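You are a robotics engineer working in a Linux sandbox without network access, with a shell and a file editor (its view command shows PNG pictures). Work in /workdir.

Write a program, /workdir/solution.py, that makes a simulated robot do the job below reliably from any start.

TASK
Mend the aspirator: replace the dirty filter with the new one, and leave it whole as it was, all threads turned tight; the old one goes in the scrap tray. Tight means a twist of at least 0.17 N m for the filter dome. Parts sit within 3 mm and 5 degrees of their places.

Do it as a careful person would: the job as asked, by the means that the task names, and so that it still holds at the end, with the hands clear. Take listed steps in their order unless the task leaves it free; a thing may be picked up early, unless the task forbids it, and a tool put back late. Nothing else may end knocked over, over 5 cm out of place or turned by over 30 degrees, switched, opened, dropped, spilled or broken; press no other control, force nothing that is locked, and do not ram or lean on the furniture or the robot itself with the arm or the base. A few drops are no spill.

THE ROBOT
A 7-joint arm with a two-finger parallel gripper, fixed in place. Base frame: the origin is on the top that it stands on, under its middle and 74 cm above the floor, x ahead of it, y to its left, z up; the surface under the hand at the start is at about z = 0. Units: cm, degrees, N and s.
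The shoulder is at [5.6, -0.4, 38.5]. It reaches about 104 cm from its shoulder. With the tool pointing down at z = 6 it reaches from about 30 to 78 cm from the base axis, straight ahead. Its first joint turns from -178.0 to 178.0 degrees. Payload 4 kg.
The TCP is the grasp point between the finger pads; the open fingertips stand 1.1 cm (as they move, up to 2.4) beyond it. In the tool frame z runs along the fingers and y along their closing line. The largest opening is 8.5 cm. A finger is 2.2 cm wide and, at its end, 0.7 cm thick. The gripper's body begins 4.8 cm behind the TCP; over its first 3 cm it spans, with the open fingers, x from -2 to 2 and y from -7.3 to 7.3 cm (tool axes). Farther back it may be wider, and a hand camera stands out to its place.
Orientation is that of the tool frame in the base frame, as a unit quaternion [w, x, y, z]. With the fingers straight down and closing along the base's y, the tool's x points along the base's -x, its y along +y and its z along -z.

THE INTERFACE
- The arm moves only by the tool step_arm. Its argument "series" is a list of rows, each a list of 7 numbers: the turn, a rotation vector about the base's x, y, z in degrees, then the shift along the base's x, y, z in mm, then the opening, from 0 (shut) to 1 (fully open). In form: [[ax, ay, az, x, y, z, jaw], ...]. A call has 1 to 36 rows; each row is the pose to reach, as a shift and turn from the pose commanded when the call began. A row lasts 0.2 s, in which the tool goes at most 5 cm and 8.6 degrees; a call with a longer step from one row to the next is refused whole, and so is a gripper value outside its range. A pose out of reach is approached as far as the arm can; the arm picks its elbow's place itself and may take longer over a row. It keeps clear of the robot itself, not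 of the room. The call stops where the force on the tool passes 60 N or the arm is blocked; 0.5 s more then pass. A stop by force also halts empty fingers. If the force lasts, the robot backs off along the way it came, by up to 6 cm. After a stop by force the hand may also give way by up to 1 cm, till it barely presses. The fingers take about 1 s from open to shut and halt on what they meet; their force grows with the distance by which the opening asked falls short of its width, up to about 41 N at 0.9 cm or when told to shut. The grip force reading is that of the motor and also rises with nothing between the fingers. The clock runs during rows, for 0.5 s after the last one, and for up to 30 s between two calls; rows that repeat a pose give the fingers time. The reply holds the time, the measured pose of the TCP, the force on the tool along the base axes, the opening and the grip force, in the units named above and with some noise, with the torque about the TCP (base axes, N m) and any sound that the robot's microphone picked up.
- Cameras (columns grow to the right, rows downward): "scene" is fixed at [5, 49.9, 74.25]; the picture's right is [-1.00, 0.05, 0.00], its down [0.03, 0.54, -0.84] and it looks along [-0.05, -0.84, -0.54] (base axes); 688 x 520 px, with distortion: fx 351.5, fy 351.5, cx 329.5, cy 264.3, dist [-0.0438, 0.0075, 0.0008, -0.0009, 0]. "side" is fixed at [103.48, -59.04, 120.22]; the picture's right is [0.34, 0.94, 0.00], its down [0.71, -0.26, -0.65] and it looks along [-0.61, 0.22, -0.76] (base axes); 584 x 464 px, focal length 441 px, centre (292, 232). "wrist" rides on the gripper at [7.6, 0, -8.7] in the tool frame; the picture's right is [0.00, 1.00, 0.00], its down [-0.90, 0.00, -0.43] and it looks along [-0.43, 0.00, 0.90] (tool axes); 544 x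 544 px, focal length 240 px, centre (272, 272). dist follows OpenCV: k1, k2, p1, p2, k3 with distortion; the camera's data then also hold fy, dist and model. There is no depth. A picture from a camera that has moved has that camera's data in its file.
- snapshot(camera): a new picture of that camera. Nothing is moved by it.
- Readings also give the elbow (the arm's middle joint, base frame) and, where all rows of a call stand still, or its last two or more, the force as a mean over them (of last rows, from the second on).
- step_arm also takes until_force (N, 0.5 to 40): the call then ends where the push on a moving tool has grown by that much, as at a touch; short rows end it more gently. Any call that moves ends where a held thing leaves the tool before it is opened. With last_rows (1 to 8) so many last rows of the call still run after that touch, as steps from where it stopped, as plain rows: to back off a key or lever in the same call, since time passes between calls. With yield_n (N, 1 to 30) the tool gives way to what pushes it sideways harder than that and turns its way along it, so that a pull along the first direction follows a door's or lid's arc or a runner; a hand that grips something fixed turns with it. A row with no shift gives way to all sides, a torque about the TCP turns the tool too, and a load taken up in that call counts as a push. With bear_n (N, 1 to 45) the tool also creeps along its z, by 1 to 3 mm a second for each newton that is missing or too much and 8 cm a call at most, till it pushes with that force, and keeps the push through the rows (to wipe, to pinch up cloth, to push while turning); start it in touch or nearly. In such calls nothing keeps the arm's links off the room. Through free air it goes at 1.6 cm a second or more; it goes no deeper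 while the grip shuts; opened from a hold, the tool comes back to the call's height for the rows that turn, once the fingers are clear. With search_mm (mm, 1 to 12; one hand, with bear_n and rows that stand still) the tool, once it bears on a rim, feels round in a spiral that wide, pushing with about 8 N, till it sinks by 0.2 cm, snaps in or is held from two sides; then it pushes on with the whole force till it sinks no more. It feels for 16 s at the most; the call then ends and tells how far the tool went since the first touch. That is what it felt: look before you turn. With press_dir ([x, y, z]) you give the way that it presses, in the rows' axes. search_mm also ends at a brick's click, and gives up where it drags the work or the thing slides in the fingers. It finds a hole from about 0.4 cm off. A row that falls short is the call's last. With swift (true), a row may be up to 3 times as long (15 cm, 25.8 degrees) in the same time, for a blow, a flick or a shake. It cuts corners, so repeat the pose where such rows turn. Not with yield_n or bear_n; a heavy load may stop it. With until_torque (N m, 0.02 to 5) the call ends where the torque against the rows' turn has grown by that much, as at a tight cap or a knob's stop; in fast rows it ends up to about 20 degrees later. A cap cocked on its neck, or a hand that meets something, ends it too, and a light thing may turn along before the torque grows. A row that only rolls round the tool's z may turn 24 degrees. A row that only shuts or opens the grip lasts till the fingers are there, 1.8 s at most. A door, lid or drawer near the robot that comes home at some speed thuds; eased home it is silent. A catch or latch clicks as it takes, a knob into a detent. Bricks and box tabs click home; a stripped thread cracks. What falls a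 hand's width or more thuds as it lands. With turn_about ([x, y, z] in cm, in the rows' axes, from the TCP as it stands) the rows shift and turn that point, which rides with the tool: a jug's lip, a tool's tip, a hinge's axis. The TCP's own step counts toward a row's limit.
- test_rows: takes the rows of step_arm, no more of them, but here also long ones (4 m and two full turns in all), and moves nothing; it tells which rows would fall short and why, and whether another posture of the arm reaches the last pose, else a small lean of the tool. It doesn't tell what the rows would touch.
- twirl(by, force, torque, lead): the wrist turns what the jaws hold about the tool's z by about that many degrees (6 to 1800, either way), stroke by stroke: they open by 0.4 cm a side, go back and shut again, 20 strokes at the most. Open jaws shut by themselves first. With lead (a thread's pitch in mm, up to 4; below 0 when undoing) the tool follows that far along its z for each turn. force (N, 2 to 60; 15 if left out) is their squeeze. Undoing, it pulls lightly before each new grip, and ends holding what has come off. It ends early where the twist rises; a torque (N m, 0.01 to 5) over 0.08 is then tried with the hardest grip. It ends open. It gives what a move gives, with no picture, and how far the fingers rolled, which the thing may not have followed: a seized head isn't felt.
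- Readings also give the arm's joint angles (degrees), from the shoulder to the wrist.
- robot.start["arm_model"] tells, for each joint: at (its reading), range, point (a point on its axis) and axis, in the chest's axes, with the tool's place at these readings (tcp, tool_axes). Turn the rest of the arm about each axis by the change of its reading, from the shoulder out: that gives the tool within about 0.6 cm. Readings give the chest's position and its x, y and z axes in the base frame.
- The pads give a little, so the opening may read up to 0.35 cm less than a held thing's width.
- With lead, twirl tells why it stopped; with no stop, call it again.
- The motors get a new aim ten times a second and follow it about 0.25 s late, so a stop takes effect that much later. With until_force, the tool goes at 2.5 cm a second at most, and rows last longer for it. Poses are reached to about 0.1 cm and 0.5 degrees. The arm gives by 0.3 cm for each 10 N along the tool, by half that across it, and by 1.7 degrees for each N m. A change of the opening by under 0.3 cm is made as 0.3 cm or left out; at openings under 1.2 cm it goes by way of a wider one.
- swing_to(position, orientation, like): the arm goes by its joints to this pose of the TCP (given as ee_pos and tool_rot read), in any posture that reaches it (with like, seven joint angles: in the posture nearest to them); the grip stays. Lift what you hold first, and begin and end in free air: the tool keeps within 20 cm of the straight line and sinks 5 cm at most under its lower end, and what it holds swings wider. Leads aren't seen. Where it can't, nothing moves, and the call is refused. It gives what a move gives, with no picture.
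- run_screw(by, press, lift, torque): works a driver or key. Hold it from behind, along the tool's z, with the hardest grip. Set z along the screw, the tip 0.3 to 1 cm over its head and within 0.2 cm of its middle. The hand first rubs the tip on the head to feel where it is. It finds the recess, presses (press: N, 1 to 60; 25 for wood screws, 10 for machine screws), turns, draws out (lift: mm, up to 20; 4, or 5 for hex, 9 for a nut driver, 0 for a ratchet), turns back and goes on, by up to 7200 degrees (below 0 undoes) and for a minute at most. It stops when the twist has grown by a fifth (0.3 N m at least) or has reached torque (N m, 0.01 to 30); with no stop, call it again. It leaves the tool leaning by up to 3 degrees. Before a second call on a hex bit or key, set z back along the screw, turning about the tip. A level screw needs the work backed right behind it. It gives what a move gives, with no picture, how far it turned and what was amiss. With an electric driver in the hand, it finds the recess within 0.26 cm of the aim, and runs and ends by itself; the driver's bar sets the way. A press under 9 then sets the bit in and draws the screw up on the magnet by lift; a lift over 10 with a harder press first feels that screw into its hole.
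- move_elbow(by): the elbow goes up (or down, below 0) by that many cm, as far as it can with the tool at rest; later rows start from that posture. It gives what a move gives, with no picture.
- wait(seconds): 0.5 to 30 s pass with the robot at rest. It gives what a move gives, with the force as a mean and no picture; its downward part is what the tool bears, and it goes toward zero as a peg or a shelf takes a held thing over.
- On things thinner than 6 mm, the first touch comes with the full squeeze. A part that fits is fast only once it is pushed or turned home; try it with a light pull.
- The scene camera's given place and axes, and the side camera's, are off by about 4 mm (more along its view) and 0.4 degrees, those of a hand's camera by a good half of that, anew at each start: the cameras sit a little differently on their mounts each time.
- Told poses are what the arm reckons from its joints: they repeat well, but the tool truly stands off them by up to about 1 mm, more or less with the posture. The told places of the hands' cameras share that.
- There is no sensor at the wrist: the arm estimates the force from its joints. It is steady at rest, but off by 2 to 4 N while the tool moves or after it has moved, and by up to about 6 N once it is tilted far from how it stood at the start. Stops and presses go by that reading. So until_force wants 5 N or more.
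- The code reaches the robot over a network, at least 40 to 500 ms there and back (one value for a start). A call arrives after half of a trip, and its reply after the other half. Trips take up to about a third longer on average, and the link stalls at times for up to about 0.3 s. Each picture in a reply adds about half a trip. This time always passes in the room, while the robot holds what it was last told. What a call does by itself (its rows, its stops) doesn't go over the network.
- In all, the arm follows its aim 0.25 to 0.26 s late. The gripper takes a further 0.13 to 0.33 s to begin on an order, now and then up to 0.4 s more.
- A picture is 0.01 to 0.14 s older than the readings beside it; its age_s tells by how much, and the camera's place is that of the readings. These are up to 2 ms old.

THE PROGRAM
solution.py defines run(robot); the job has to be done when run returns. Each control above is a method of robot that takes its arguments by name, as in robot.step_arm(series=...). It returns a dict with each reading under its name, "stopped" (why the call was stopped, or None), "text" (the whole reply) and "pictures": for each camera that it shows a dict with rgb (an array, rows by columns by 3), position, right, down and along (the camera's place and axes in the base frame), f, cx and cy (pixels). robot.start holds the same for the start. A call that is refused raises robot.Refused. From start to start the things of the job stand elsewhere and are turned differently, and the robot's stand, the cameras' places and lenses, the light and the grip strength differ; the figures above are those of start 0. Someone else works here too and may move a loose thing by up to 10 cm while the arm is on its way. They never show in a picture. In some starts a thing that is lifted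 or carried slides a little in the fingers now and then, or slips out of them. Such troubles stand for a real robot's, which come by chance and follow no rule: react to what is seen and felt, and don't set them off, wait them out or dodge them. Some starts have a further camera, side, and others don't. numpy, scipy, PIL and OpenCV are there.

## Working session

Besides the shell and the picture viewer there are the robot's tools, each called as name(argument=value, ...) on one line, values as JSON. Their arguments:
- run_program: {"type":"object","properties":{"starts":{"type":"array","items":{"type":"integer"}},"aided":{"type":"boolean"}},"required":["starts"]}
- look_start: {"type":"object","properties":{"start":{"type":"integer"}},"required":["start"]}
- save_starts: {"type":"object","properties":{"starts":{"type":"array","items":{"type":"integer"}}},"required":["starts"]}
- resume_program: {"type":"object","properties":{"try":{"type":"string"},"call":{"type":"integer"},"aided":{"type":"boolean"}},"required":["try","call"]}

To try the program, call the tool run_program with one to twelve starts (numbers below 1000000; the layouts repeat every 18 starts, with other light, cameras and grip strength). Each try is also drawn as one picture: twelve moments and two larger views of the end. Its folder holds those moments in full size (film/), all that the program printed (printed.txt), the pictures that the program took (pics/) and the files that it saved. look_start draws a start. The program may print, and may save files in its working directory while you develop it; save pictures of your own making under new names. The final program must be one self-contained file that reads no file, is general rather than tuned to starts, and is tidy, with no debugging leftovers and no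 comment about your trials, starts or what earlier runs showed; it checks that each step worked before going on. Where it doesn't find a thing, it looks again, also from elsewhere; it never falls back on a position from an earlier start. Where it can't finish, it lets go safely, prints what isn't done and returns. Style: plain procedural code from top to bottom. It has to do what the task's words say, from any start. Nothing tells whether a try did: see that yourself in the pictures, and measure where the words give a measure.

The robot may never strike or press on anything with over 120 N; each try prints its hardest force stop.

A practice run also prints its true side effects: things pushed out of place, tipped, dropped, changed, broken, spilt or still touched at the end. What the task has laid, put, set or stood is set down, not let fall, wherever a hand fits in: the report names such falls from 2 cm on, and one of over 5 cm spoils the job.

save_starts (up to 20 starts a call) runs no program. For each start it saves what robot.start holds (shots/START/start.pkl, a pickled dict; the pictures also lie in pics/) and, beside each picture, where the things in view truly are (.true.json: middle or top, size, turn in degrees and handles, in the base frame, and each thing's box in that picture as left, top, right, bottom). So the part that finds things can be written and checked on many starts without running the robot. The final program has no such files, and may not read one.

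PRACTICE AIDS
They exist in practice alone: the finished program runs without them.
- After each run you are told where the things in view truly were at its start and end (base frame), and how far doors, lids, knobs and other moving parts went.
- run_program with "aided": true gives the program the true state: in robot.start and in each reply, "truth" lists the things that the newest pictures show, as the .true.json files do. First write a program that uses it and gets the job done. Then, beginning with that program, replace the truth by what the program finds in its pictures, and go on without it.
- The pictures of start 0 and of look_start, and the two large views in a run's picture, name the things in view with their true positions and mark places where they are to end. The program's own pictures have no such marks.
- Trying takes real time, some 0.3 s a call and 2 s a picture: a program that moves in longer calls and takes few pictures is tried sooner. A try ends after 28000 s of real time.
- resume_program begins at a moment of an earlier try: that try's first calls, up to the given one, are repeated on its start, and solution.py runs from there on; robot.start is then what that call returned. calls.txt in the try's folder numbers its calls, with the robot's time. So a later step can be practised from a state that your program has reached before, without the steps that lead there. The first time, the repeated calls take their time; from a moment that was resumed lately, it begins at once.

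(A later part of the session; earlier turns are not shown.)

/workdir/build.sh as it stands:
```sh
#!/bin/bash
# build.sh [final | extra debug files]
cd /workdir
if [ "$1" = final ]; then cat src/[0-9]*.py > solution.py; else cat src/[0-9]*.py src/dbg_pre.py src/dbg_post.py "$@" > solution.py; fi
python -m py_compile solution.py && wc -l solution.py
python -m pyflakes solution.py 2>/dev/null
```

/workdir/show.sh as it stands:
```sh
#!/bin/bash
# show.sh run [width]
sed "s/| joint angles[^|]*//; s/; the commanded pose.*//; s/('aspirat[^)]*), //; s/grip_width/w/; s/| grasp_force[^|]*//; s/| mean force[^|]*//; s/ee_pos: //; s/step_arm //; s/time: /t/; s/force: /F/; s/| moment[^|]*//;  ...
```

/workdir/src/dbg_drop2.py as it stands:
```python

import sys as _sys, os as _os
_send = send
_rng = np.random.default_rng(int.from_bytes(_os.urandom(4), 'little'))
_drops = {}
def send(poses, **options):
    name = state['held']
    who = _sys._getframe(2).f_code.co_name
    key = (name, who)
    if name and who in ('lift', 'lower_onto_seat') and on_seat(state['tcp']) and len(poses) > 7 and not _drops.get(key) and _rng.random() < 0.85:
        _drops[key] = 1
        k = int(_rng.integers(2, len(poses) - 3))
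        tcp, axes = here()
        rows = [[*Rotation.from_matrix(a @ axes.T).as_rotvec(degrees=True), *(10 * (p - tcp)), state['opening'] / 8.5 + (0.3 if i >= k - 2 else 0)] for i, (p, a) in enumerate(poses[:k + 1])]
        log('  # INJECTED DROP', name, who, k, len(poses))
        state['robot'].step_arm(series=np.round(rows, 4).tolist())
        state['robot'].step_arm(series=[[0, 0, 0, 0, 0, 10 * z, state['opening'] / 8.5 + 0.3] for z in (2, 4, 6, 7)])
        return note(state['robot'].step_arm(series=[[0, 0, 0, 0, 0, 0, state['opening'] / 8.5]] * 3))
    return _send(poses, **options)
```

run_program(starts=[120,121,122,123,124,125,126,127,128,129,130,131])

```text
start 120: the program ran to its end; ended at 371 s after 117 calls; force stops 0; side effects: none; picture: runs/029_start120/film.png
truly, at the start (base frame, cm): aspirator middle [31.3, 49.0, 4.2], turned 82.0 degrees; new filter middle [33.5, 32.8, 2.3], turned -98.0 degrees; filter dome middle [31.4, 53.9, 9.1], turned 82.0 degrees; dirty filter middle [31.4, 53.9, 9.1], turned 82.0 degrees; scrap tray top [30.7, 68.9, 0.4], turned 88.0 degrees; filter leaflet middle [6.7, 56.8, 13.3], turned 84.0 degrees
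truly, at the end (base frame, cm): aspirator middle [31.2, 49.0, 4.2], turned 82.0 degrees; new filter middle [31.3, 53.9, 9.1], turned -36.0 degrees; filter dome middle [31.3, 53.9, 9.1], turned -94.0 degrees; dirty filter middle [30.9, 69.1, 2.5], turned 84.0 degrees; scrap tray top [30.7, 68.9, 0.4], turned 88.0 degrees; filter leaflet middle [6.7, 56.8, 13.3], turned 84.0 degrees; scrap tray middle [30.7, 68.9, 1.4], turned 88.0 degrees; filter board middle [30.2, 31.1, 0.5], turned 101.0 degrees
The new filter is in, the dome is tight and the dirty filter is in the scrap tray.

start 121: the program ran to its end; ended at 380 s after 118 calls; force stops 0; side effects: none; picture: runs/029_start121/film.png
truly, at the start (base frame, cm): aspirator middle [60.1, -9.8, 4.2], turned 134.0 degrees; new filter middle [74.9, -29.2, 2.3], turned 14.0 degrees; filter dome middle [56.4, -6.8, 9.1], turned 134.0 degrees; dirty filter middle [56.4, -6.8, 9.1], turned 134.0 degrees; scrap tray top [43.1, -0.7, 0.4], turned 135.0 degrees; filter leaflet middle [46.8, -30.1, 13.3], turned 131.0 degrees
truly, at the end (base frame, cm): aspirator middle [59.7, -9.8, 4.2], turned 133.0 degrees; new filter middle [56.0, -6.7, 9.1], turned 173.0 degrees; filter dome middle [56.0, -6.7, 9.1], turned -93.0 degrees; dirty filter middle [43.2, -0.7, 2.5], turned 140.0 degrees; scrap tray top [43.1, -0.7, 0.4], turned 135.0 degrees; filter leaflet middle [46.8, -30.1, 13.3], turned 131.0 degrees; scrap tray middle [43.1, -0.7, 1.4], turned 135.0 degrees; filter board middle [70.6, -28.7, 0.5], turned 136.0 degrees
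The new filter is in, the dome is tight and the dirty filter is in the scrap tray.

start 122: the program ran to its end; ended at 366 s after 115 calls; force stops 0; side effects: none; picture: runs/029_start122/film.png
truly, at the start (base frame, cm): aspirator middle [35.7, 48.6, 4.2], turned 97.0 degrees; new filter middle [33.5, 30.5, 2.3], turned -135.0 degrees; filter dome middle [34.6, 53.3, 9.1], turned 97.0 degrees; dirty filter middle [34.6, 53.3, 9.1], turned 97.0 degrees; scrap tray top [32.4, 70.1, 0.4], turned 64.0 degrees; filter leaflet middle [8.7, 60.7, 13.3], turned 77.0 degrees; filter board middle [32.2, 26.1, 0.5], turned 107.0 degrees; scrap tray middle [32.4, 70.1, 1.4], turned 64.0 degrees
truly, at the end (base frame, cm): aspirator middle [35.6, 48.5, 4.2], turned 97.0 degrees; new filter middle [34.4, 53.2, 9.1], turned -107.0 degrees; filter dome middle [34.4, 53.2, 9.1], turned -80.0 degrees; dirty filter middle [32.6, 70.3, 2.5], turned 105.0 degrees; scrap tray top [32.4, 70.1, 0.4], turned 64.0 degrees; filter leaflet middle [8.7, 60.7, 13.3], turned 77.0 degrees; scrap tray middle [32.4, 70.1, 1.4], turned 64.0 degrees; filter board middle [32.2, 26.1, 0.5], turned 107.0 degrees
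The new filter is in, the dome is tight and the dirty filter is in the scrap tray.

start 123: the program ran to its end; ended at 398 s after 132 calls; force stops 0; side effects: none; picture: runs/029_start123/film.png
truly, at the start (base frame, cm): aspirator middle [23.8, 44.9, 4.2], turned 67.0 degrees; new filter middle [-2.6, 46.3, 1.4], turned 108.0 degrees; filter dome middle [25.2, 49.5, 9.1], turned 67.0 degrees; dirty filter middle [25.2, 49.5, 9.1], turned 67.0 degrees; scrap tray top [34.3, 66.2, 0.4], turned 37.0 degrees; scrap tray middle [34.3, 66.2, 1.4], turned 37.0 degrees; filter leaflet middle [12.9, 72.1, 13.3], turned 49.0 degrees; filter board middle [3.5, 31.5, 0.5], turned 32.0 degrees
truly, at the end (base frame, cm): aspirator middle [23.8, 44.8, 4.2], turned 67.0 degrees; new filter middle [25.1, 49.5, 9.1], turned 129.0 degrees; filter dome middle [25.1, 49.5, 9.1], turned -112.0 degrees; dirty filter middle [34.4, 66.1, 2.5], turned 65.0 degrees; scrap tray top [34.3, 66.2, 0.4], turned 37.0 degrees; filter leaflet middle [12.9, 72.1, 13.3], turned 49.0 degrees; scrap tray middle [34.3, 66.2, 1.4], turned 37.0 degrees; filter board middle [3.5, 31.5, 0.5], turned 32.0 degrees
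The new filter is in, the dome is tight and the dirty filter is in the scrap tray.

start 124: the program ran to its end; ended at 338 s after 104 calls; force stops 0; side effects: none; picture: runs/029_start124/film.png
truly, at the start (base frame, cm): aspirator middle [55.5, -16.3, 4.2], turned 127.0 degrees; new filter middle [66.8, -35.6, 2.3], turned -81.0 degrees; filter dome middle [52.1, -12.9, 9.1], turned 127.0 degrees; dirty filter middle [52.1, -12.9, 9.1], turned 127.0 degrees; scrap tray top [35.5, -2.6, 0.4], turned 122.0 degrees; filter leaflet middle [29.3, -35.0, 13.3], turned 124.0 degrees; filter board middle [63.4, -33.3, 0.5], turned 133.0 degrees; scrap tray middle [35.5, -2.6, 1.4], turned 122.0 degrees
truly, at the end (base frame, cm): aspirator middle [55.4, -16.3, 4.2], turned 127.0 degrees; new filter middle [52.1, -12.8, 9.1], turned 164.0 degrees; filter dome middle [52.1, -12.8, 9.1], turned -48.0 degrees; dirty filter middle [35.6, -2.5, 2.5], turned 138.0 degrees; scrap tray top [35.5, -2.6, 0.4], turned 122.0 degrees; scrap tray middle [35.5, -2.6, 1.4], turned 122.0 degrees; filter leaflet middle [29.3, -35.0, 13.3], turned 124.0 degrees; filter board middle [63.4, -33.3, 0.5], turned 133.0 degrees
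The new filter is in, the dome is tight and the dirty filter is in the scrap tray.

start 125: the program ran to its end; ended at 346 s after 108 calls; force stops 0; side effects: peel dome on the floor; picture: runs/029_start125/film.png
truly, at the start (base frame, cm): aspirator middle [32.3, 46.3, 4.2], turned 76.0 degrees; new filter middle [31.3, 28.2, 2.3], turned -154.0 degrees; filter dome middle [32.9, 51.1, 9.1], turned 76.0 degrees; dirty filter middle [32.9, 51.1, 9.1], turned 76.0 degrees; scrap tray top [31.0, 68.1, 0.4], turned 60.0 degrees; filter board middle [28.3, 27.8, 0.5], turned 103.0 degrees
truly, at the end (base frame, cm): aspirator middle [32.3, 46.3, 4.2], turned 76.0 degrees; new filter middle [47.5, 36.3, 2.1], turned -128.0 degrees; filter dome middle [98.9, 136.6, -71.4], turned -29.0 degrees; dirty filter middle [32.9, 51.1, 9.1], turned 76.0 degrees; scrap tray top [31.0, 68.1, 0.4], turned 60.0 degrees; filter leaflet middle [8.1, 48.6, 13.3], turned 80.0 degrees; filter board middle [28.3, 27.8, 0.5], turned 103.0 degrees; scrap tray middle [31.0, 68.1, 1.4], turned 60.0 degrees
Stopped, as the filter dome is nowhere to be seen. Not done: taking the dome off; putting the dirty filter in the scrap tray; pressing the new filter on; screwing the dome tight; taking the hand clear.

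start 126: the program ran to its end; ended at 362 s after 117 calls; force stops 0; side effects: none; picture: runs/029_start126/film.png
truly, at the start (base frame, cm): aspirator middle [59.4, -15.1, 4.2], turned 141.0 degrees; new filter middle [70.0, -31.7, 2.3], turned -154.0 degrees; filter dome middle [55.3, -12.5, 9.1], turned 141.0 degrees; dirty filter middle [55.3, -12.5, 9.1], turned 141.0 degrees; scrap tray top [41.4, -1.0, 0.4], turned 115.0 degrees; scrap tray middle [41.4, -1.0, 1.4], turned 115.0 degrees
truly, at the end (base frame, cm): aspirator middle [59.3, -15.1, 4.2], turned 138.0 degrees; new filter middle [55.4, -12.3, 9.1], turned 156.0 degrees; filter dome middle [55.4, -12.3, 9.1], turned -41.0 degrees; dirty filter middle [41.5, -0.9, 2.5], turned 154.0 degrees; scrap tray top [41.4, -1.0, 0.4], turned 115.0 degrees; filter leaflet middle [32.7, -22.1, 13.3], turned 140.0 degrees; scrap tray middle [41.4, -1.0, 1.4], turned 115.0 degrees; filter board middle [73.1, -28.7, 0.5], turned 136.0 degrees
The new filter is in, the dome is tight and the dirty filter is in the scrap tray.

start 127: the program ran to its end; ended at 348 s after 108 calls; force stops 0; side effects: none; picture: runs/029_start127/film.png
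truly, at the start (base frame, cm): aspirator middle [60.7, -11.2, 4.2], turned 143.0 degrees; new filter middle [70.5, -24.6, 2.3], turned -147.0 degrees; filter dome middle [56.5, -8.8, 9.1], turned 143.0 degrees; dirty filter middle [56.5, -8.8, 9.1], turned 143.0 degrees; scrap tray top [41.9, 0.1, 0.4], turned 133.0 degrees
truly, at the end (base frame, cm): aspirator middle [60.7, -11.2, 4.2], turned 143.0 degrees; new filter middle [56.5, -8.8, 9.1], turned 170.0 degrees; filter dome middle [56.5, -8.8, 9.1], turned -34.0 degrees; dirty filter middle [41.9, 0.2, 2.5], turned 153.0 degrees; scrap tray top [41.9, 0.1, 0.4], turned 133.0 degrees; filter leaflet middle [38.8, -26.6, 13.3], turned 148.0 degrees; scrap tray middle [41.9, 0.1, 1.4], turned 133.0 degrees; filter board middle [69.4, -28.1, 0.5], turned 139.0 degrees
The new filter is in, the dome is tight and the dirty filter is in the scrap tray.

start 128: the program ran to its end; ended at 418 s after 135 calls; force stops 0; side effects: none; picture: runs/029_start128/film.png
truly, at the start (base frame, cm): aspirator middle [36.4, 48.7, 4.2], turned 92.0 degrees; new filter middle [30.9, 23.2, 1.9], turned -154.0 degrees; filter dome middle [35.6, 53.4, 9.1], turned 92.0 degrees; dirty filter middle [35.6, 53.4, 9.1], turned 92.0 degrees; scrap tray top [32.9, 73.2, 0.4], turned 82.0 degrees; filter leaflet middle [10.5, 49.8, 13.3], turned 87.0 degrees; filter board middle [33.3, 29.6, 0.5], turned 97.0 degrees; scrap tray middle [32.9, 73.2, 1.4], turned 82.0 degrees
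truly, at the end (base frame, cm): aspirator middle [36.4, 48.6, 4.2], turned 92.0 degrees; new filter middle [35.7, 53.4, 9.1], turned -3.0 degrees; filter dome middle [35.7, 53.4, 9.1], turned -89.0 degrees; dirty filter middle [33.1, 74.2, 2.5], turned 103.0 degrees; scrap tray top [32.9, 73.2, 0.4], turned 82.0 degrees; filter leaflet middle [10.5, 49.8, 13.3], turned 87.0 degrees; scrap tray middle [32.9, 73.2, 1.4], turned 82.0 degrees; filter board middle [33.3, 29.6, 0.5], turned 97.0 degrees
The new filter is in, the dome is tight and the dirty filter is in the scrap tray.

start 129: the program ran to its end; ended at 336 s after 107 calls; force stops 0; side effects: none; picture: runs/029_start129/film.png
truly, at the start (base frame, cm): aspirator middle [58.3, -14.1, 4.2], turned 146.0 degrees; new filter middle [70.3, -30.0, 2.3], turned 80.0 degrees; filter dome middle [54.0, -11.9, 9.1], turned 146.0 degrees; dirty filter middle [54.0, -11.9, 9.1], turned 146.0 degrees; scrap tray top [39.8, -3.3, 0.4], turned 142.0 degrees; scrap tray middle [39.8, -3.3, 1.4], turned 142.0 degrees; filter leaflet middle [31.9, -27.2, 13.3], turned 123.0 degrees; filter board middle [69.1, -34.0, 0.5], turned 144.0 degrees
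truly, at the end (base frame, cm): aspirator middle [58.2, -14.1, 4.2], turned 147.0 degrees; new filter middle [53.8, -11.9, 9.1], turned 175.0 degrees; filter dome middle [53.8, -11.9, 9.1], turned -31.0 degrees; dirty filter middle [39.9, -3.2, 2.5], turned 155.0 degrees; scrap tray top [39.8, -3.3, 0.4], turned 142.0 degrees; filter leaflet middle [31.9, -27.2, 13.3], turned 123.0 degrees; scrap tray middle [39.8, -3.3, 1.4], turned 142.0 degrees; filter board middle [69.3, -34.0, 0.5], turned 143.0 degrees
The new filter is in, the dome is tight and the dirty filter is in the scrap tray.

start 130: the program ran to its end; ended at 475 s after 141 calls; force stops 0; side effects: none; picture: runs/029_start130/film.png
truly, at the start (base frame, cm): aspirator middle [61.5, -12.3, 4.2], turned 152.0 degrees; new filter middle [74.4, -27.7, 2.3], turned 42.0 degrees; filter dome middle [57.0, -10.6, 9.1], turned 152.0 degrees; dirty filter middle [57.0, -10.6, 9.1], turned 152.0 degrees; scrap tray top [43.8, -0.5, 0.4], turned 126.0 degrees; filter leaflet middle [40.4, -26.9, 13.3], turned 145.0 degrees; scrap tray middle [43.8, -0.5, 1.4], turned 126.0 degrees; filter board middle [74.2, -30.9, 0.5], turned 119.0 degrees
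truly, at the end (base frame, cm): aspirator middle [61.4, -12.4, 4.2], turned 152.0 degrees; new filter middle [56.9, -10.6, 9.1], turned -22.0 degrees; filter dome middle [56.9, -10.6, 9.1], turned -26.0 degrees; dirty filter middle [43.9, -0.4, 2.5], turned 163.0 degrees; scrap tray top [43.8, -0.5, 0.4], turned 126.0 degrees; filter leaflet middle [40.4, -26.9, 13.3], turned 145.0 degrees; scrap tray middle [43.8, -0.5, 1.4], turned 126.0 degrees; filter board middle [74.2, -30.9, 0.5], turned 119.0 degrees
The new filter is in, the dome is tight and the dirty filter is in the scrap tray.

start 131: the program ran to its end; ended at 424 s after 139 calls; force stops 0; side effects: none; picture: runs/029_start131/film.png
truly, at the start (base frame, cm): aspirator middle [54.1, -19.5, 4.2], turned 121.0 degrees; new filter middle [66.4, -38.7, 2.3], turned -121.0 degrees; filter dome middle [51.1, -15.7, 9.1], turned 121.0 degrees; dirty filter middle [51.1, -15.7, 9.1], turned 121.0 degrees; scrap tray top [35.4, -5.8, 0.4], turned 145.0 degrees; filter leaflet middle [39.5, -36.6, 13.3], turned 133.0 degrees; scrap tray middle [35.4, -5.8, 1.4], turned 145.0 degrees
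truly, at the end (base frame, cm): aspirator middle [54.1, -19.5, 4.2], turned 121.0 degrees; new filter middle [51.1, -15.7, 9.1], turned 145.0 degrees; filter dome middle [51.1, -15.7, 9.1], turned -55.0 degrees; dirty filter middle [35.6, -5.8, 2.5], turned 129.0 degrees; scrap tray top [35.4, -5.8, 0.4], turned 145.0 degrees; filter leaflet middle [39.5, -36.6, 13.3], turned 133.0 degrees; scrap tray middle [35.4, -5.8, 1.4], turned 145.0 degrees; filter board middle [67.0, -36.1, 0.5], turned 138.0 degrees
The new filter is in, the dome is tight and the dirty filter is in the scrap tray.
```

View /workdir/runs/029_start125/film.png

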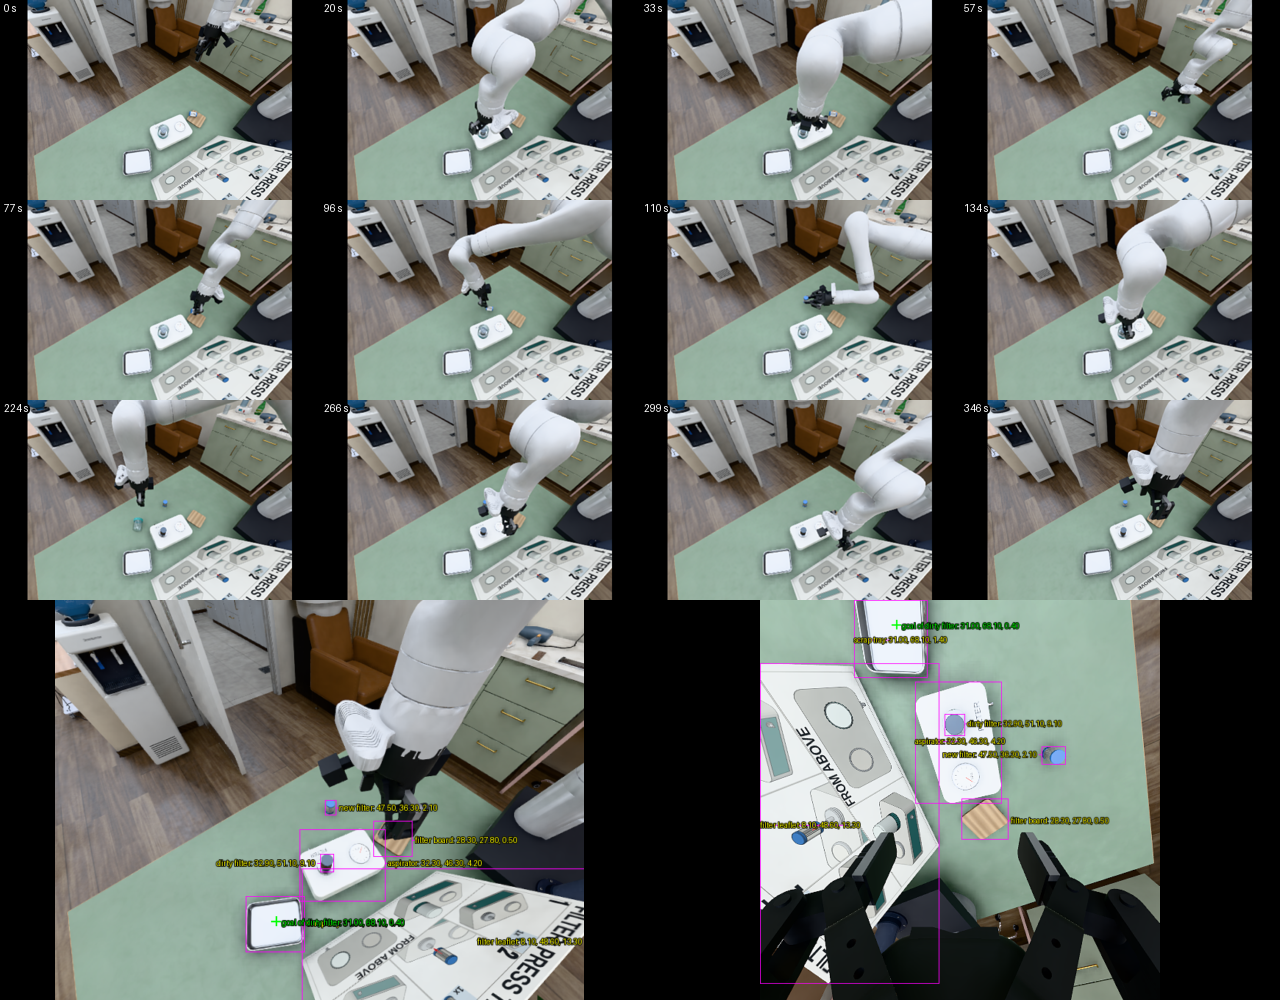

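```bash
cd /workdir && cp solution.py final_b.py && rm final_b_untested.py; ls runs/029_start125 runs/029_start125/film; ls runs/029_start125/pics | wc -l; cut -c1-230 runs/029_start125/calls.txt | sed -n 35,75p
```

```text
runs/029_start125:
calls.txt
film
film.png
pics
printed.txt
solution.py

runs/029_start125/film:
00_0s.png
01_20s.png
02_33s.png
03_57s.png
04_77s.png
05_96s.png
06_110s.png
07_134s.png
08_224s.png
09_266s.png
10_299s.png
11_346s.png
82
35 92.8 s step_arm
36 94.2 s step_arm
37 96.0 s step_arm
38 96.5 s snapshot
39 100.5 s step_arm
40 102.6 s step_arm
41 106.0 s step_arm
42 110.5 s step_arm
43 112.7 s move_elbow
44 115.1 s step_arm
45 119.6 s step_arm
46 121.4 s step_arm
47 122.8 s step_arm
48 126.7 s step_arm
49 127.2 s snapshot
50 130.7 s step_arm
51 131.3 s snapshot
52 134.0 s step_arm
53 134.5 s snapshot
54 141.3 s step_arm
55 143.6 s step_arm
56 211.9 s twirl
57 217.8 s step_arm
58 224.5 s step_arm
59 226.7 s step_arm
60 229.8 s step_arm
61 230.3 s snapshot
62 233.1 s step_arm
63 233.6 s snapshot
64 238.6 s step_arm
65 239.1 s snapshot
66 242.3 s step_arm
67 242.8 s snapshot
68 246.7 s step_arm
69 247.2 s snapshot
70 251.7 s step_arm
71 252.3 s snapshot
72 255.8 s step_arm
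73 256.3 s snapshot
74 261.3 s step_arm
75 261.9 s snapshot
```

```bash
cd /workdir && ls runs/029_start125/pics | grep png | tr '\n' ' '; python - <<'EOF'
import cv2,numpy as np,glob
a=cv2.imread('runs/029_start125/film/08_224s.png'); print(a.shape)
fs=sorted(glob.glob('runs/029_start125/pics/*wrist.png'))
sel=[f for f in fs if 61<=int(f.split('/')[-1][:3])<=65]
print(sel)
EOF
```

```text
000_scene.png 000_side.png 000_wrist.png 004_wrist.png 006_wrist.png 009_wrist.png 013_wrist.png 016_wrist.png 020_wrist.png 024_wrist.png 027_wrist.png 029_wrist.png 032_wrist.png 036_wrist.png 052_wrist.png 067_wrist.png 069_wrist.png 072_wrist.png 083_wrist.png 085_wrist.png 088_wrist.png 090_wrist.png 092_wrist.png 095_wrist.png 097_wrist.png 099_wrist.png 102_wrist.png 105_wrist.png 108_wrist.png 110_wrist.png 112_wrist.png 114_wrist.png 117_wrist.png 119_wrist.png 121_wrist.png 123_wrist.png 126_wrist.png 128_wrist.png 130_wrist.png 132_wrist.png 135_wrist.png (400, 640, 3)
[]
```

View /workdir/runs/029_start125/film/08_224s.png

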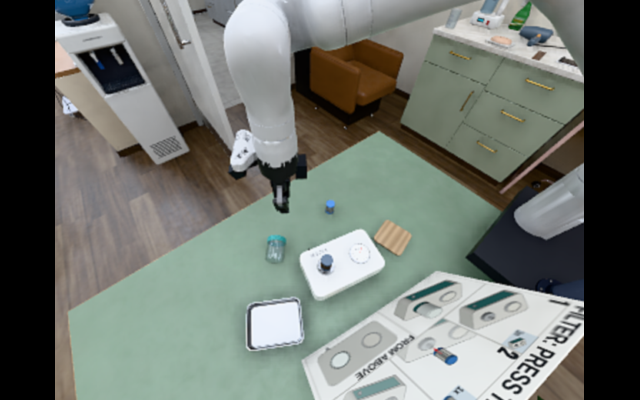

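```bash
cd /workdir && python - <<'EOF'
import cv2,numpy as np,glob
ims=[cv2.imread('runs/029_start125/pics/%03d_wrist.png'%k) for k in (72,83,85,88)]
cv2.imwrite('a.png',np.vstack([np.hstack(ims[:2]),np.hstack(ims[2:])]))
EOF
grep -l "left the tool" runs/*/log.txt | wc -l; for f in runs/*/log.txt; do grep -H "left the tool" $f | cut -c1-330; done | head -30
```

```text
9
runs/017_start0/log.txt:80 step_arm travel<over_seat<lower_onto_seat<fit_new_filter 11  time: 233.0 | ee_pos: [65.78, -7.57, 17.49] | force: [0.8, -0.9, -1.4] | moment: [0.18, 0.1, -0.11] | grip_width: 1.63 | grasp_force: 0.1 | joint angles: [-7.4, 52.2, 0.1, 68.0, -0.4, 60.1, 0.6] | heard: thud | stopped in row 6: the held thin
runs/017_start8/log.txt:61 step_arm travel<put_aside<stand_up<park_dome<persist 29  time: 174.4 | ee_pos: [63.41, 8.52, 12.03] | force: [-0.3, -1.4, 2.1] | moment: [0.2, -0.07, -0.02] | grip_width: 4.0 | grasp_force: 0.0 | joint angles: [7.8, 53.9, -1.0, 76.4, 1.0, 49.6, -0.2] | heard: thud | stopped in row 28: the held thing le
runs/018_start10/log.txt:50 step_arm travel<put_aside<stand_up<ready_new_filter<persist 14  time: 109.6 | ee_pos: [48.58, 38.91, 7.51] | force: [2.9, -1.0, 0.0] | moment: [-0.01, 0.33, 0.35] | grip_width: 1.6 | grasp_force: 0.2 | joint angles: [36.1, 53.2, -6.9, 114.0, -5.0, -20.5, 12.0] | stopped in row 10: the held thing left 
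runs/019_start10/log.txt:40 step_arm travel<put_aside<stand_up<ready_new_filter<persist 14  time: 92.2 | ee_pos: [46.65, 34.17, 7.47] | force: [1.6, -1.8, -0.2] | moment: [0.02, -0.01, 0.41] | grip_width: 1.6 | grasp_force: 0.1 | joint angles: [40.6, 51.2, 1.1, 121.9, 1.9, -25.4, -2.3] | stopped in row 9: the held thing left the
runs/019_start12/log.txt:70 step_arm travel<over_seat<lower_onto_seat<fit_new_filter 10  time: 230.9 | ee_pos: [35.63, 51.25, 16.98] | force: [-0.5, 0.7, 0.7] | moment: [0.01, -0.12, 0.06] | grip_width: 1.64 | grasp_force: 0.1 | joint angles: [55.0, 51.7, -10.3, 71.3, 10.2, 57.8, -7.0] | heard: thud | stopped in row 9: the held 
runs/019_start3/log.txt:72 step_arm travel<over_seat<lower_onto_seat<fit_new_filter 9  time: 219.4 | ee_pos: [62.36, 0.78, 16.82] | force: [0.0, 0.1, -1.0] | moment: [-0.09, -0.06, 0.01] | grip_width: 1.65 | grasp_force: 0.1 | joint angles: [-3.9, 48.3, -8.3, 79.1, 7.6, 52.9, -5.8] | stopped in row 5: the held thing left the too
runs/021_start1/log.txt:44 step_arm settle<reach_for<take<stand_up<ready_new_filter 2  time: 98.7 | ee_pos: [68.23, -20.45, 3.07] | force: [-5.7, 1.2, 7.3] | moment: [-0.28, -0.49, -0.12] | grip_width: 5.92 | grasp_force: 3.1 | joint angles: [-31.3, 71.4, -9.0, 58.8, -14.9, 49.9, 5.1] | stopped in row 2: the held thing left the 
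runs/021_start9/log.txt:287 step_arm travel<put_aside<lower_onto_seat<screw_dome_on 8  time: 755.1 | ee_pos: [57.84, 5.21, 8.32] | force: [0.7, 1.6, 1.7] | moment: [-0.09, 0.11, 0.15] | grip_width: 4.04 | grasp_force: 0.1 | joint angles: [2.8, 52.0, -4.4, 91.4, 5.5, 36.3, -4.0] | stopped in row 8: the held thing left the tool; t
runs/028_start5018/log.txt:42 step_arm travel<put_aside<stand_up<ready_new_filter<persist 18  time: 100.0 | ee_pos: [48.43, 32.86, 6.75] | force: [-1.2, 1.7, 4.8] | moment: [-0.44, 0.86, -0.01] | grip_width: 1.61 | grasp_force: 0.0 | joint angles: [20.2, 84.6, -18.4, 130.3, 6.8, -98.8, 24.0] | heard: thud | stopped in row 18: th
```

View /workdir/a.png

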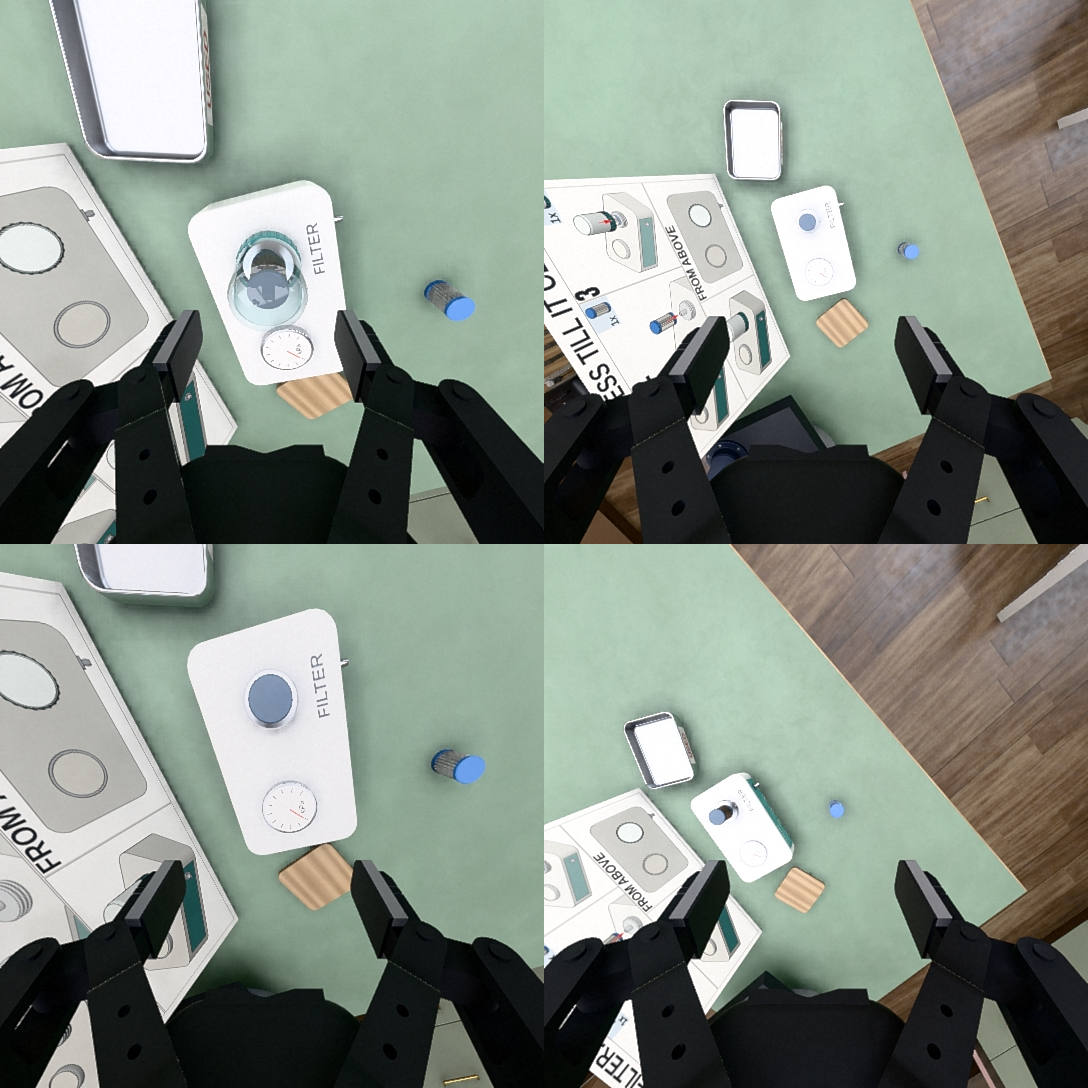

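```bash
cd /workdir && cat > t30.py <<'EOF'
import re,glob,numpy as np,ast
for f in sorted(glob.glob('runs/0[12]*/log.txt')):
    L=open(f).read().split('\n')
    for i,l in enumerate(L):
        inj='INJECTED' in l
        if not(inj or ('left the tool' in l and 'travel' in l)): continue
        j=i+1 if inj else i
        pos=np.array(ast.literal_eval(re.search(r'ee_pos: (\[[^\]]*\])',L[j]).group(1)))
        name=None
        for m in L[j:j+8]:
            g=re.search(r'RAISED Lost (.*)',m)
            if g: name=g.group(1); break
        end=None;h=None
        for m in L[j:j+60]:
            if ' SNAP ' in m:
                T=ast.literal_eval(m[m.index('[('):]) if '[(' in m else []
                for t in T:
                    if name and t[0]==name[:7] and end is None: end=t
                    if t[0]=='aspirat' and h is None: h=t
            if end and h: break
        if end and h and end[1]:
            a=np.radians(h[2]); R=np.array([[np.cos(a),np.sin(a)],[-np.sin(a),np.cos(a)]])
            loc=lambda p: np.round(R@(np.array(p[:2])-h[1][:2]),0)
            print(f[5:-8],'inj' if inj else 'NAT',name,'from',loc(pos),'z',pos[2],'to',loc(end[1]),end[1][2],'tilt',end[3],'dist %.0f'%np.linalg.norm(pos[:2]-end[1][:2]))
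        else: print(f[5:-8],name,pos,end)
EOF
python t30.py
```

```text
017_start0 NAT new filter from [ -1. -10.] z 17.49 to [ -6. -13.] 1.4 tilt 90 dist 6
017_start8 NAT filter dome from [ 11. -14.] z 12.03 to [ 31. -23.] 2.6 tilt 90 dist 22
018_start10 NAT new filter from [-10. -15.] z 7.51 to [-12. -14.] 1.4 tilt 91 dist 1
019_start10 NAT new filter from [-15. -13.] z 7.47 to [-18.  -8.] 2.1 tilt 0 dist 6
019_start12 NAT new filter from [ 3. -4.] z 16.98 to [-0. -9.] 2.1 tilt 0 dist 6
019_start3 NAT new filter from [  5. -15.] z 16.82 to [  6. -18.] 2.1 tilt 0 dist 4
020_start1 inj new filter from [-13.   3.] z 17.37 to [-12.  -1.] 1.4 tilt 90 dist 4
020_start11 inj filter dome from [ 3. -6.] z 19.47 to [  7. -10.] 2.6 tilt 90 dist 6
020_start11 inj dirty filter from [25.  6.] z 16.56 to [18. -1.] 1.4 tilt 90 dist 10
020_start11 inj new filter from [ -8. -18.] z 16.64 to [ -8. -19.] 2.1 tilt 0 dist 0
020_start11 inj new filter from [5. 0.] z 17.11 to [  1. -16.] 1.4 tilt 90 dist 17
020_start11 inj filter dome from [  7. -10.] z 18.47 to [  7. -19.] 3.3 tilt 0 dist 9
020_start15 inj new filter from [  6. -17.] z 13.37 to [  6. -15.] 1.4 tilt 90 dist 2
020_start15 inj new filter from [  9. -17.] z 7.79 to [  6. -15.] 1.4 tilt 90 dist 3
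020_start15 inj dirty filter from [24. -1.] z 13.16 to [19. -1.] 2.5 tilt 0 dist 4
020_start15 inj filter dome from [5. 1.] z 17.11 to [  3. -11.] 2.6 tilt 90 dist 12
020_start2 inj dirty filter from [21.  2.] z 16.49 to [15. -1.] 1.4 tilt 90 dist 7
020_start5 inj dirty filter from [22.  9.] z 13.18 to [21.  9.] 2.5 tilt 0 dist 1
020_start5 inj filter dome from [ 10. -14.] z 17.26 to [ 14. -11.] 2.6 tilt 90 dist 5
020_start5 inj filter dome from [  7. -14.] z 12.65 to [ -5. -13.] 2.6 tilt 90 dist 11
020_start6 inj new filter from [-13.  -0.] z 16.43 to [-8.  6.] 7.2 tilt 90 dist 8
020_start6 inj dirty filter from [25.  7.] z 13.35 to [28.  5.] 1.8 tilt 90 dist 4
021_start1 inj new filter from [-9.  1.] z 17.74 to [-12.   2.] 1.4 tilt 90 dist 3
021_start1 inj filter dome from [ 6. -9.] z 19.08 to [16. -6.] 2.6 tilt 90 dist 10
021_start1 inj dirty filter from [16.  1.] z 16.44 to [14.  8.] 1.4 tilt 90 dist 7
021_start1 inj new filter from [ 2. -8.] z 16.86 to [  1. -21.] 2.1 tilt 0 dist 13
021_start1 inj filter dome from [ 7. -8.] z 18.74 to [  7. -13.] 2.6 tilt 90 dist 6
021_start13 inj new filter from [-14.  -7.] z 14.87 to [ -9. -16.] 1.4 tilt 90 dist 10
021_start13 inj new filter from [  1. -15.] z 6.76 to [ -2. -15.] 1.4 tilt 90 dist 3
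021_start13 inj filter dome from [  2. -12.] z 18.66 to [  5. -11.] 2.6 tilt 90 dist 4
021_start13 inj filter dome from [ -3. -15.] z 10.42 to [ -3. -12.] 2.6 tilt 90 dist 3
021_start13 inj dirty filter from [18.  6.] z 13.25 to [15.  5.] 2.5 tilt 0 dist 3
021_start16 inj new filter from [-20.   4.] z 8.56 to [-20.   2.] 2.3 tilt 90 dist 3
021_start16 inj filter dome from [ 4. -2.] z 20.01 to [ 82. -74.] -71.4 tilt 90 dist 106
021_start2 inj dirty filter from [14.  1.] z 16.51 to [ 8. -3.] 7.7 tilt 106 dist 8
021_start2 inj new filter from [5. 0.] z 17.14 to [-3. -9.] 1.4 tilt 90 dist 12
021_start2 inj new filter from [-10. -16.] z 7.28 to [-10. -17.] 1.4 tilt 90 dist 1
021_start4 inj new filter from [ -4. -15.] z 8.02 to [ -5. -14.] 1.4 tilt 90 dist 2
021_start4 inj new filter from [  3. -16.] z 6.85 to [ -2. -19.] 1.4 tilt 90 dist 5
021_start4 inj dirty filter from [18. -2.] z 16.36 to [12.  4.] 1.4 tilt 90 dist 8
021_start6 inj new filter from [-8. 14.] z 16.92 to [-10.  18.] 1.4 tilt 90 dist 4
021_start6 inj filter dome from [ -4. -11.] z 18.75 to [ -7. -15.] 3.3 tilt 0 dist 5
021_start6 inj dirty filter from [19.  5.] z 16.41 to [14. -2.] 1.4 tilt 90 dist 9
021_start6 inj new filter from [-4. -5.] z 16.94 to [-14.  -8.] 2.1 tilt 0 dist 11
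021_start7 inj new filter from [-10.   5.] z 16.11 to [-13.   7.] 1.4 tilt 90 dist 4
021_start7 inj new filter from [ -0. -13.] z 7.1 to [  0. -14.] 1.4 tilt 90 dist 2
021_start7 inj dirty filter from [11. -0.] z 16.73 to [14. -5.] 1.4 tilt 90 dist 5
021_start7 inj filter dome from [5. 1.] z 17.16 to [  3. -10.] 2.6 tilt 90 dist 11
021_start9 inj dirty filter from [17.  0.] z 16.37 to [5. 1.] 9.2 tilt 0 dist 12
021_start9 inj new filter from [5. 1.] z 17.13 to [ 4. -9.] 2.1 tilt 0 dist 10
021_start9 inj filter dome from [ 11. -10.] z 17.83 to [ 12. -13.] 3.3 tilt 0 dist 3
021_start9 inj filter dome from [5. 1.] z 17.02 to [ 9. -9.] 3.3 tilt 180 dist 11
021_start9 NAT filter dome from [  1. -14.] z 8.32 to [  3. -18.] 2.6 tilt 90 dist 5
028_start5018 NAT new filter from [-17. -11.] z 6.75 to [-15. -15.] 1.4 tilt 90 dist 4
```

```bash
cd /workdir && ./build.sh src/dbg_drop2.py
```

```text
1345 solution.py
```

run_program(starts=[1,4,6,9,12,14], aided=true)

```text
start 1: the program ran to its end; ended at 575 s after 122 calls; force stops 0; side effects: none; picture: runs/030_start1/film.png
truly, at the start (base frame, cm): aspirator middle [60.7, -11.2, 4.2], turned 143.0 degrees; new filter middle [70.5, -24.6, 2.3], turned -147.0 degrees; filter dome middle [56.5, -8.8, 9.1], turned 143.0 degrees; dirty filter middle [56.5, -8.8, 9.1], turned 143.0 degrees; scrap tray top [41.9, 0.1, 0.4], turned 133.0 degrees; scrap tray middle [41.9, 0.1, 1.4], turned 133.0 degrees
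truly, at the end (base frame, cm): aspirator middle [60.8, -10.9, 4.2], turned -172.0 degrees; new filter middle [60.5, 7.8, 2.1], turned -172.0 degrees; filter dome middle [56.1, -12.1, 9.9], turned -149.0 degrees; dirty filter middle [56.1, -12.1, 9.1], turned -172.0 degrees; scrap tray top [41.9, 0.1, 0.4], turned 133.0 degrees; filter leaflet middle [38.8, -26.6, 13.3], turned 148.0 degrees; scrap tray middle [41.9, 0.1, 1.4], turned 133.0 degrees; filter board middle [69.4, -28.1, 0.5], turned 139.0 degrees
Stopped, as it did not work in several tries. Not done: taking the dome off; putting the dirty filter in the scrap tray; pressing the new filter on; screwing the dome tight; taking the hand clear.

start 4: the program ran to its end; ended at 511 s after 126 calls; force stops 0; side effects: none; picture: runs/030_start4/film.png
truly, at the start (base frame, cm): aspirator middle [61.5, -12.3, 4.2], turned 152.0 degrees; new filter middle [74.4, -27.7, 2.3], turned 42.0 degrees; filter dome middle [57.0, -10.6, 9.1], turned 152.0 degrees; dirty filter middle [57.0, -10.6, 9.1], turned 152.0 degrees; scrap tray top [43.8, -0.5, 0.4], turned 126.0 degrees; scrap tray middle [43.8, -0.5, 1.4], turned 126.0 degrees; filter leaflet middle [40.4, -26.9, 13.3], turned 145.0 degrees
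truly, at the end (base frame, cm): aspirator middle [62.0, -12.1, 4.2], turned -162.0 degrees; new filter middle [72.9, 3.8, 2.1], turned -173.0 degrees; filter dome middle [57.6, -14.2, 9.9], turned -142.0 degrees; dirty filter middle [57.6, -14.2, 9.1], turned -162.0 degrees; scrap tray top [43.8, -0.5, 0.4], turned 126.0 degrees; filter leaflet middle [40.4, -26.9, 13.3], turned 145.0 degrees; scrap tray middle [43.8, -0.5, 1.4], turned 126.0 degrees; filter board middle [74.2, -30.9, 0.5], turned 119.0 degrees
Stopped, as it did not work in several tries. Not done: taking the dome off; putting the dirty filter in the scrap tray; pressing the new filter on; screwing the dome tight; taking the hand clear.

start 6: the program ran to its end; ended at 489 s after 218 calls; force stops 0; side effects: none; picture: runs/030_start6/film.png
truly, at the start (base frame, cm): aspirator middle [6.4, -60.3, 4.2], turned -42.0 degrees; new filter middle [1.1, -36.6, 2.3], turned 21.0 degrees; filter dome middle [10.4, -63.1, 9.1], turned -42.0 degrees; dirty filter middle [10.4, -63.1, 9.1], turned -42.0 degrees; scrap tray top [30.1, -71.0, 0.4], turned -79.0 degrees; filter board middle [-0.4, -39.2, 0.5], turned -39.0 degrees
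truly, at the end (base frame, cm): aspirator middle [6.5, -60.2, 4.2], turned -42.0 degrees; new filter middle [10.5, -63.0, 9.2], turned 122.0 degrees; filter dome middle [-6.8, -65.8, 3.3], turned 123.0 degrees; dirty filter middle [30.3, -71.5, 2.5], turned -30.0 degrees; scrap tray top [30.1, -71.1, 0.4], turned -79.0 degrees; filter leaflet middle [34.2, -44.8, 13.3], turned -52.0 degrees; filter board middle [-0.4, -39.2, 0.5], turned -39.0 degrees; scrap tray middle [30.1, -71.1, 1.4], turned -79.0 degrees
Stopped, as it did not work in several tries. Not done: pressing the new filter on; screwing the dome tight; taking the hand clear.

start 9: the program ran to its end; ended at 524 s after 212 calls; force stops 0; side effects: none; picture: runs/030_start9/film.png
truly, at the start (base frame, cm): aspirator middle [50.6, -6.7, 4.2], turned 145.0 degrees; new filter middle [64.0, -23.0, 2.3], turned 116.0 degrees; filter dome middle [46.3, -4.4, 9.1], turned 145.0 degrees; dirty filter middle [46.3, -4.4, 9.1], turned 145.0 degrees; scrap tray top [34.1, 4.5, 0.4], turned 135.0 degrees; filter leaflet middle [27.1, -23.8, 13.3], turned 137.0 degrees; filter board middle [61.7, -23.0, 0.5], turned 124.0 degrees; scrap tray middle [34.1, 4.5, 1.4], turned 135.0 degrees
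truly, at the end (base frame, cm): aspirator middle [50.6, -6.6, 4.2], turned 145.0 degrees; new filter middle [46.3, -4.4, 9.2], turned -61.0 degrees; filter dome middle [57.8, 5.3, 3.3], turned -20.0 degrees; dirty filter middle [34.1, 4.6, 2.5], turned 156.0 degrees; scrap tray top [34.1, 4.5, 0.4], turned 135.0 degrees; scrap tray middle [34.1, 4.5, 1.4], turned 135.0 degrees; filter leaflet middle [27.1, -23.8, 13.3], turned 137.0 degrees; filter board middle [61.7, -23.0, 0.5], turned 124.0 degrees
Stopped, as it did not work in several tries. Not done: pressing the new filter on; screwing the dome tight; taking the hand clear.

start 12: the program ran to its end; ended at 1041 s after 326 calls; force stops 0; side effects: none; picture: runs/030_start12/film.png
truly, at the start (base frame, cm): aspirator middle [31.3, 49.0, 4.2], turned 82.0 degrees; new filter middle [33.5, 32.8, 2.3], turned -98.0 degrees; filter dome middle [31.4, 53.9, 9.1], turned 82.0 degrees; dirty filter middle [31.4, 53.9, 9.1], turned 82.0 degrees; scrap tray top [30.7, 68.9, 0.4], turned 88.0 degrees; filter leaflet middle [6.7, 56.8, 13.3], turned 84.0 degrees; scrap tray middle [30.7, 68.9, 1.4], turned 88.0 degrees; filter board middle [30.2, 31.1, 0.5], turned 101.0 degrees
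truly, at the end (base frame, cm): aspirator middle [31.4, 48.1, 4.2], turned 127.0 degrees; new filter middle [28.1, 51.6, 9.1], turned -139.0 degrees; filter dome middle [28.1, 51.6, 9.1], turned 171.0 degrees; dirty filter middle [30.9, 69.3, 2.5], turned 124.0 degrees; scrap tray top [30.7, 68.9, 0.4], turned 88.0 degrees; filter leaflet middle [6.7, 56.8, 13.3], turned 84.0 degrees; scrap tray middle [30.7, 68.9, 1.4], turned 88.0 degrees; filter board middle [30.2, 31.1, 0.5], turned 101.0 degrees
The new filter is in, the dome is tight and the dirty filter is in the scrap tray.

start 14: the program ran to its end; ended at 510 s after 133 calls; force stops 0; side effects: none; picture: runs/030_start14/film.png
truly, at the start (base frame, cm): aspirator middle [35.7, 48.6, 4.2], turned 97.0 degrees; new filter middle [33.5, 30.5, 2.3], turned -135.0 degrees; filter dome middle [34.6, 53.3, 9.1], turned 97.0 degrees; dirty filter middle [34.6, 53.3, 9.1], turned 97.0 degrees; scrap tray top [32.4, 70.1, 0.4], turned 64.0 degrees; filter leaflet middle [8.7, 60.7, 13.3], turned 77.0 degrees
truly, at the end (base frame, cm): aspirator middle [36.6, 48.2, 4.2], turned 146.0 degrees; new filter middle [49.5, 33.6, 2.1], turned -154.0 degrees; filter dome middle [32.3, 50.4, 9.9], turned 157.0 degrees; dirty filter middle [32.3, 50.4, 9.1], turned 146.0 degrees; scrap tray top [32.4, 70.1, 0.4], turned 64.0 degrees; filter leaflet middle [8.7, 60.7, 13.3], turned 77.0 degrees; scrap tray middle [32.4, 70.1, 1.4], turned 64.0 degrees; filter board middle [32.2, 26.1, 0.5], turned 107.0 degrees
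Stopped, as it did not work in several tries. Not done: taking the dome off; putting the dirty filter in the scrap tray; pressing the new filter on; screwing the dome tight; taking the hand clear.
```

```bash
cd /workdir && python ev.py runs/030_start* | cut -c1-900; cat sh2.sh; grep -n "INJECTED" runs/030_start1/log.txt
```

```text
030_start1 insp tw-741 DROP park_dome ! Lost filter dome insp tw-34 tw-41 tw-21 unscrew_dome=F park_dome=F unscrew_dome=F park_dome=F tw-56 tw-21 tw-34 unscrew_dome=F park_dome=F unscrew_dome=F park_dome=F tw-34 tw-33 tw-21 unscrew_dome=F park_dome=F tw-7 tw-21 tw-21 unscrew_dome=F park_dome=F tw-22 tw-22 tw-34 unscrew_dome=F park_dome=F
030_start12 insp tw-731 DROP park_dome ! Lost filter dome insp tw-7 tw-33 tw-41 unscrew_dome=F park_dome=F tw-22 tw-21 tw-21 unscrew_dome=F park_dome=F tw-29 tw-22 tw-7 unscrew_dome=F park_dome=F tw-33 tw-41 tw-57 unscrew_dome=F park_dome=F unscrew_dome=F park_dome=F tw-200 DROP scrap_dirty_filter ! Lost dirty filter insp slide[-0.2, -0.1, 0.9] DROP fit_new_filter ! Lost new filter insp fit_new_filter ! Lost new filter insp fit_new_filter ! Lost new filter insp fit_new_filter ! Lost new filter insp #225 thud in put_aside fit_new_filter ! Lost new filter insp t11.88 #246 search([0.03, -0.16, 0.04] z10.97) snap@45 DROP screw_dome_on ! Lost filter dome insp tw-41 tw-271 slide[-0.1, 0.0, 1.1] slide[-0.2, -0.0, 1.8] lower_onto_seat=F screw_dome_on=F slide[-0.2, 0.0, 1.6] t12.39 tw692 row5 top14.84
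030_start14 insp tw-731 DROP park_dome ! Lost filter dome insp tw-34 tw-8 tw-22 unscrew_dome=F park_dome=F tw-14 tw-15 tw-41 unscrew_dome=F park_dome=F unscrew_dome=F park_dome=F tw-23 tw-29 tw-21 unscrew_dome=F park_dome=F tw-23 tw-40 tw-7 unscrew_dome=F park_dome=F unscrew_dome=F park_dome=F tw-15 tw-21 tw-40 unscrew_dome=F park_dome=F
030_start4 insp tw-741 DROP park_dome ! Lost filter dome insp tw-7 tw-40 tw-22 unscrew_dome=F park_dome=F unscrew_dome=F park_dome=F tw-22 tw-41 tw-22 unscrew_dome=F park_dome=F unscrew_dome=F park_dome=F tw-34 tw-40 tw-67 unscrew_dome=F park_dome=F unscrew_dome=F park_dome=F tw-21 tw-34 tw-40 unscrew_dome=F park_dome=F
030_start6 insp tw-721 DROP scrap_dirty_filter ! Lost dirty filter insp DROP fit_new_filter ! Lost new filter insp fit_new_filter ! Lost new filter insp fit_new_filter ! Lost new filter insp fit_new_filter ! Lost new filter insp fit_new_filter ! Lost new filter insp fit_new_filter ! Lost new filter insp fit_new_filter ! Lost new filter insp fit_new_filter ! Lost new filter
030_start9 insp ready_new_filter ! Lost new filter insp ready_new_filter ! Lost new filter insp tw-761 DROP scrap_dirty_filter ! Lost dirty filter insp DROP fit_new_filter ! Lost new filter insp fit_new_filter ! Lost new filter insp fit_new_filter ! Lost new filter insp fit_new_filter ! Lost new filter insp fit_new_filter ! Lost new filter insp fit_new_filter ! Lost new filter insp fit_new_filter ! Lost new filter insp fit_new_filter ! Lost new filter
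#!/bin/bash
# compact log: sh2.sh run from to width
./show.sh $1 400 | sed 's/SNAP \([0-9]*\) [^ ]* /SNAP \1 /; s/<stand_up//; s/<ready_new_filter/<R/; s/<scrap_dirty_filter/<S/; s/<lower_onto_seat/<L/; s/<fit_new_filter/<F/; s/<screw_dome_on/<D/; s/until_force/uf/; s/new fil/N/; s/dirty f/O/; s/.filter .,/D/; s/[(){}'"'"']//g; s/out of reach, approached as far as the arm can/OOR/' | awk -v a=${2:-0} -v b=${3:-9999} '/^[0-9]/{n=$1} n>=a&&n<=b' | cut -c1-${4:-170}
75:  # INJECTED DROP filter dome lift 17 24
```

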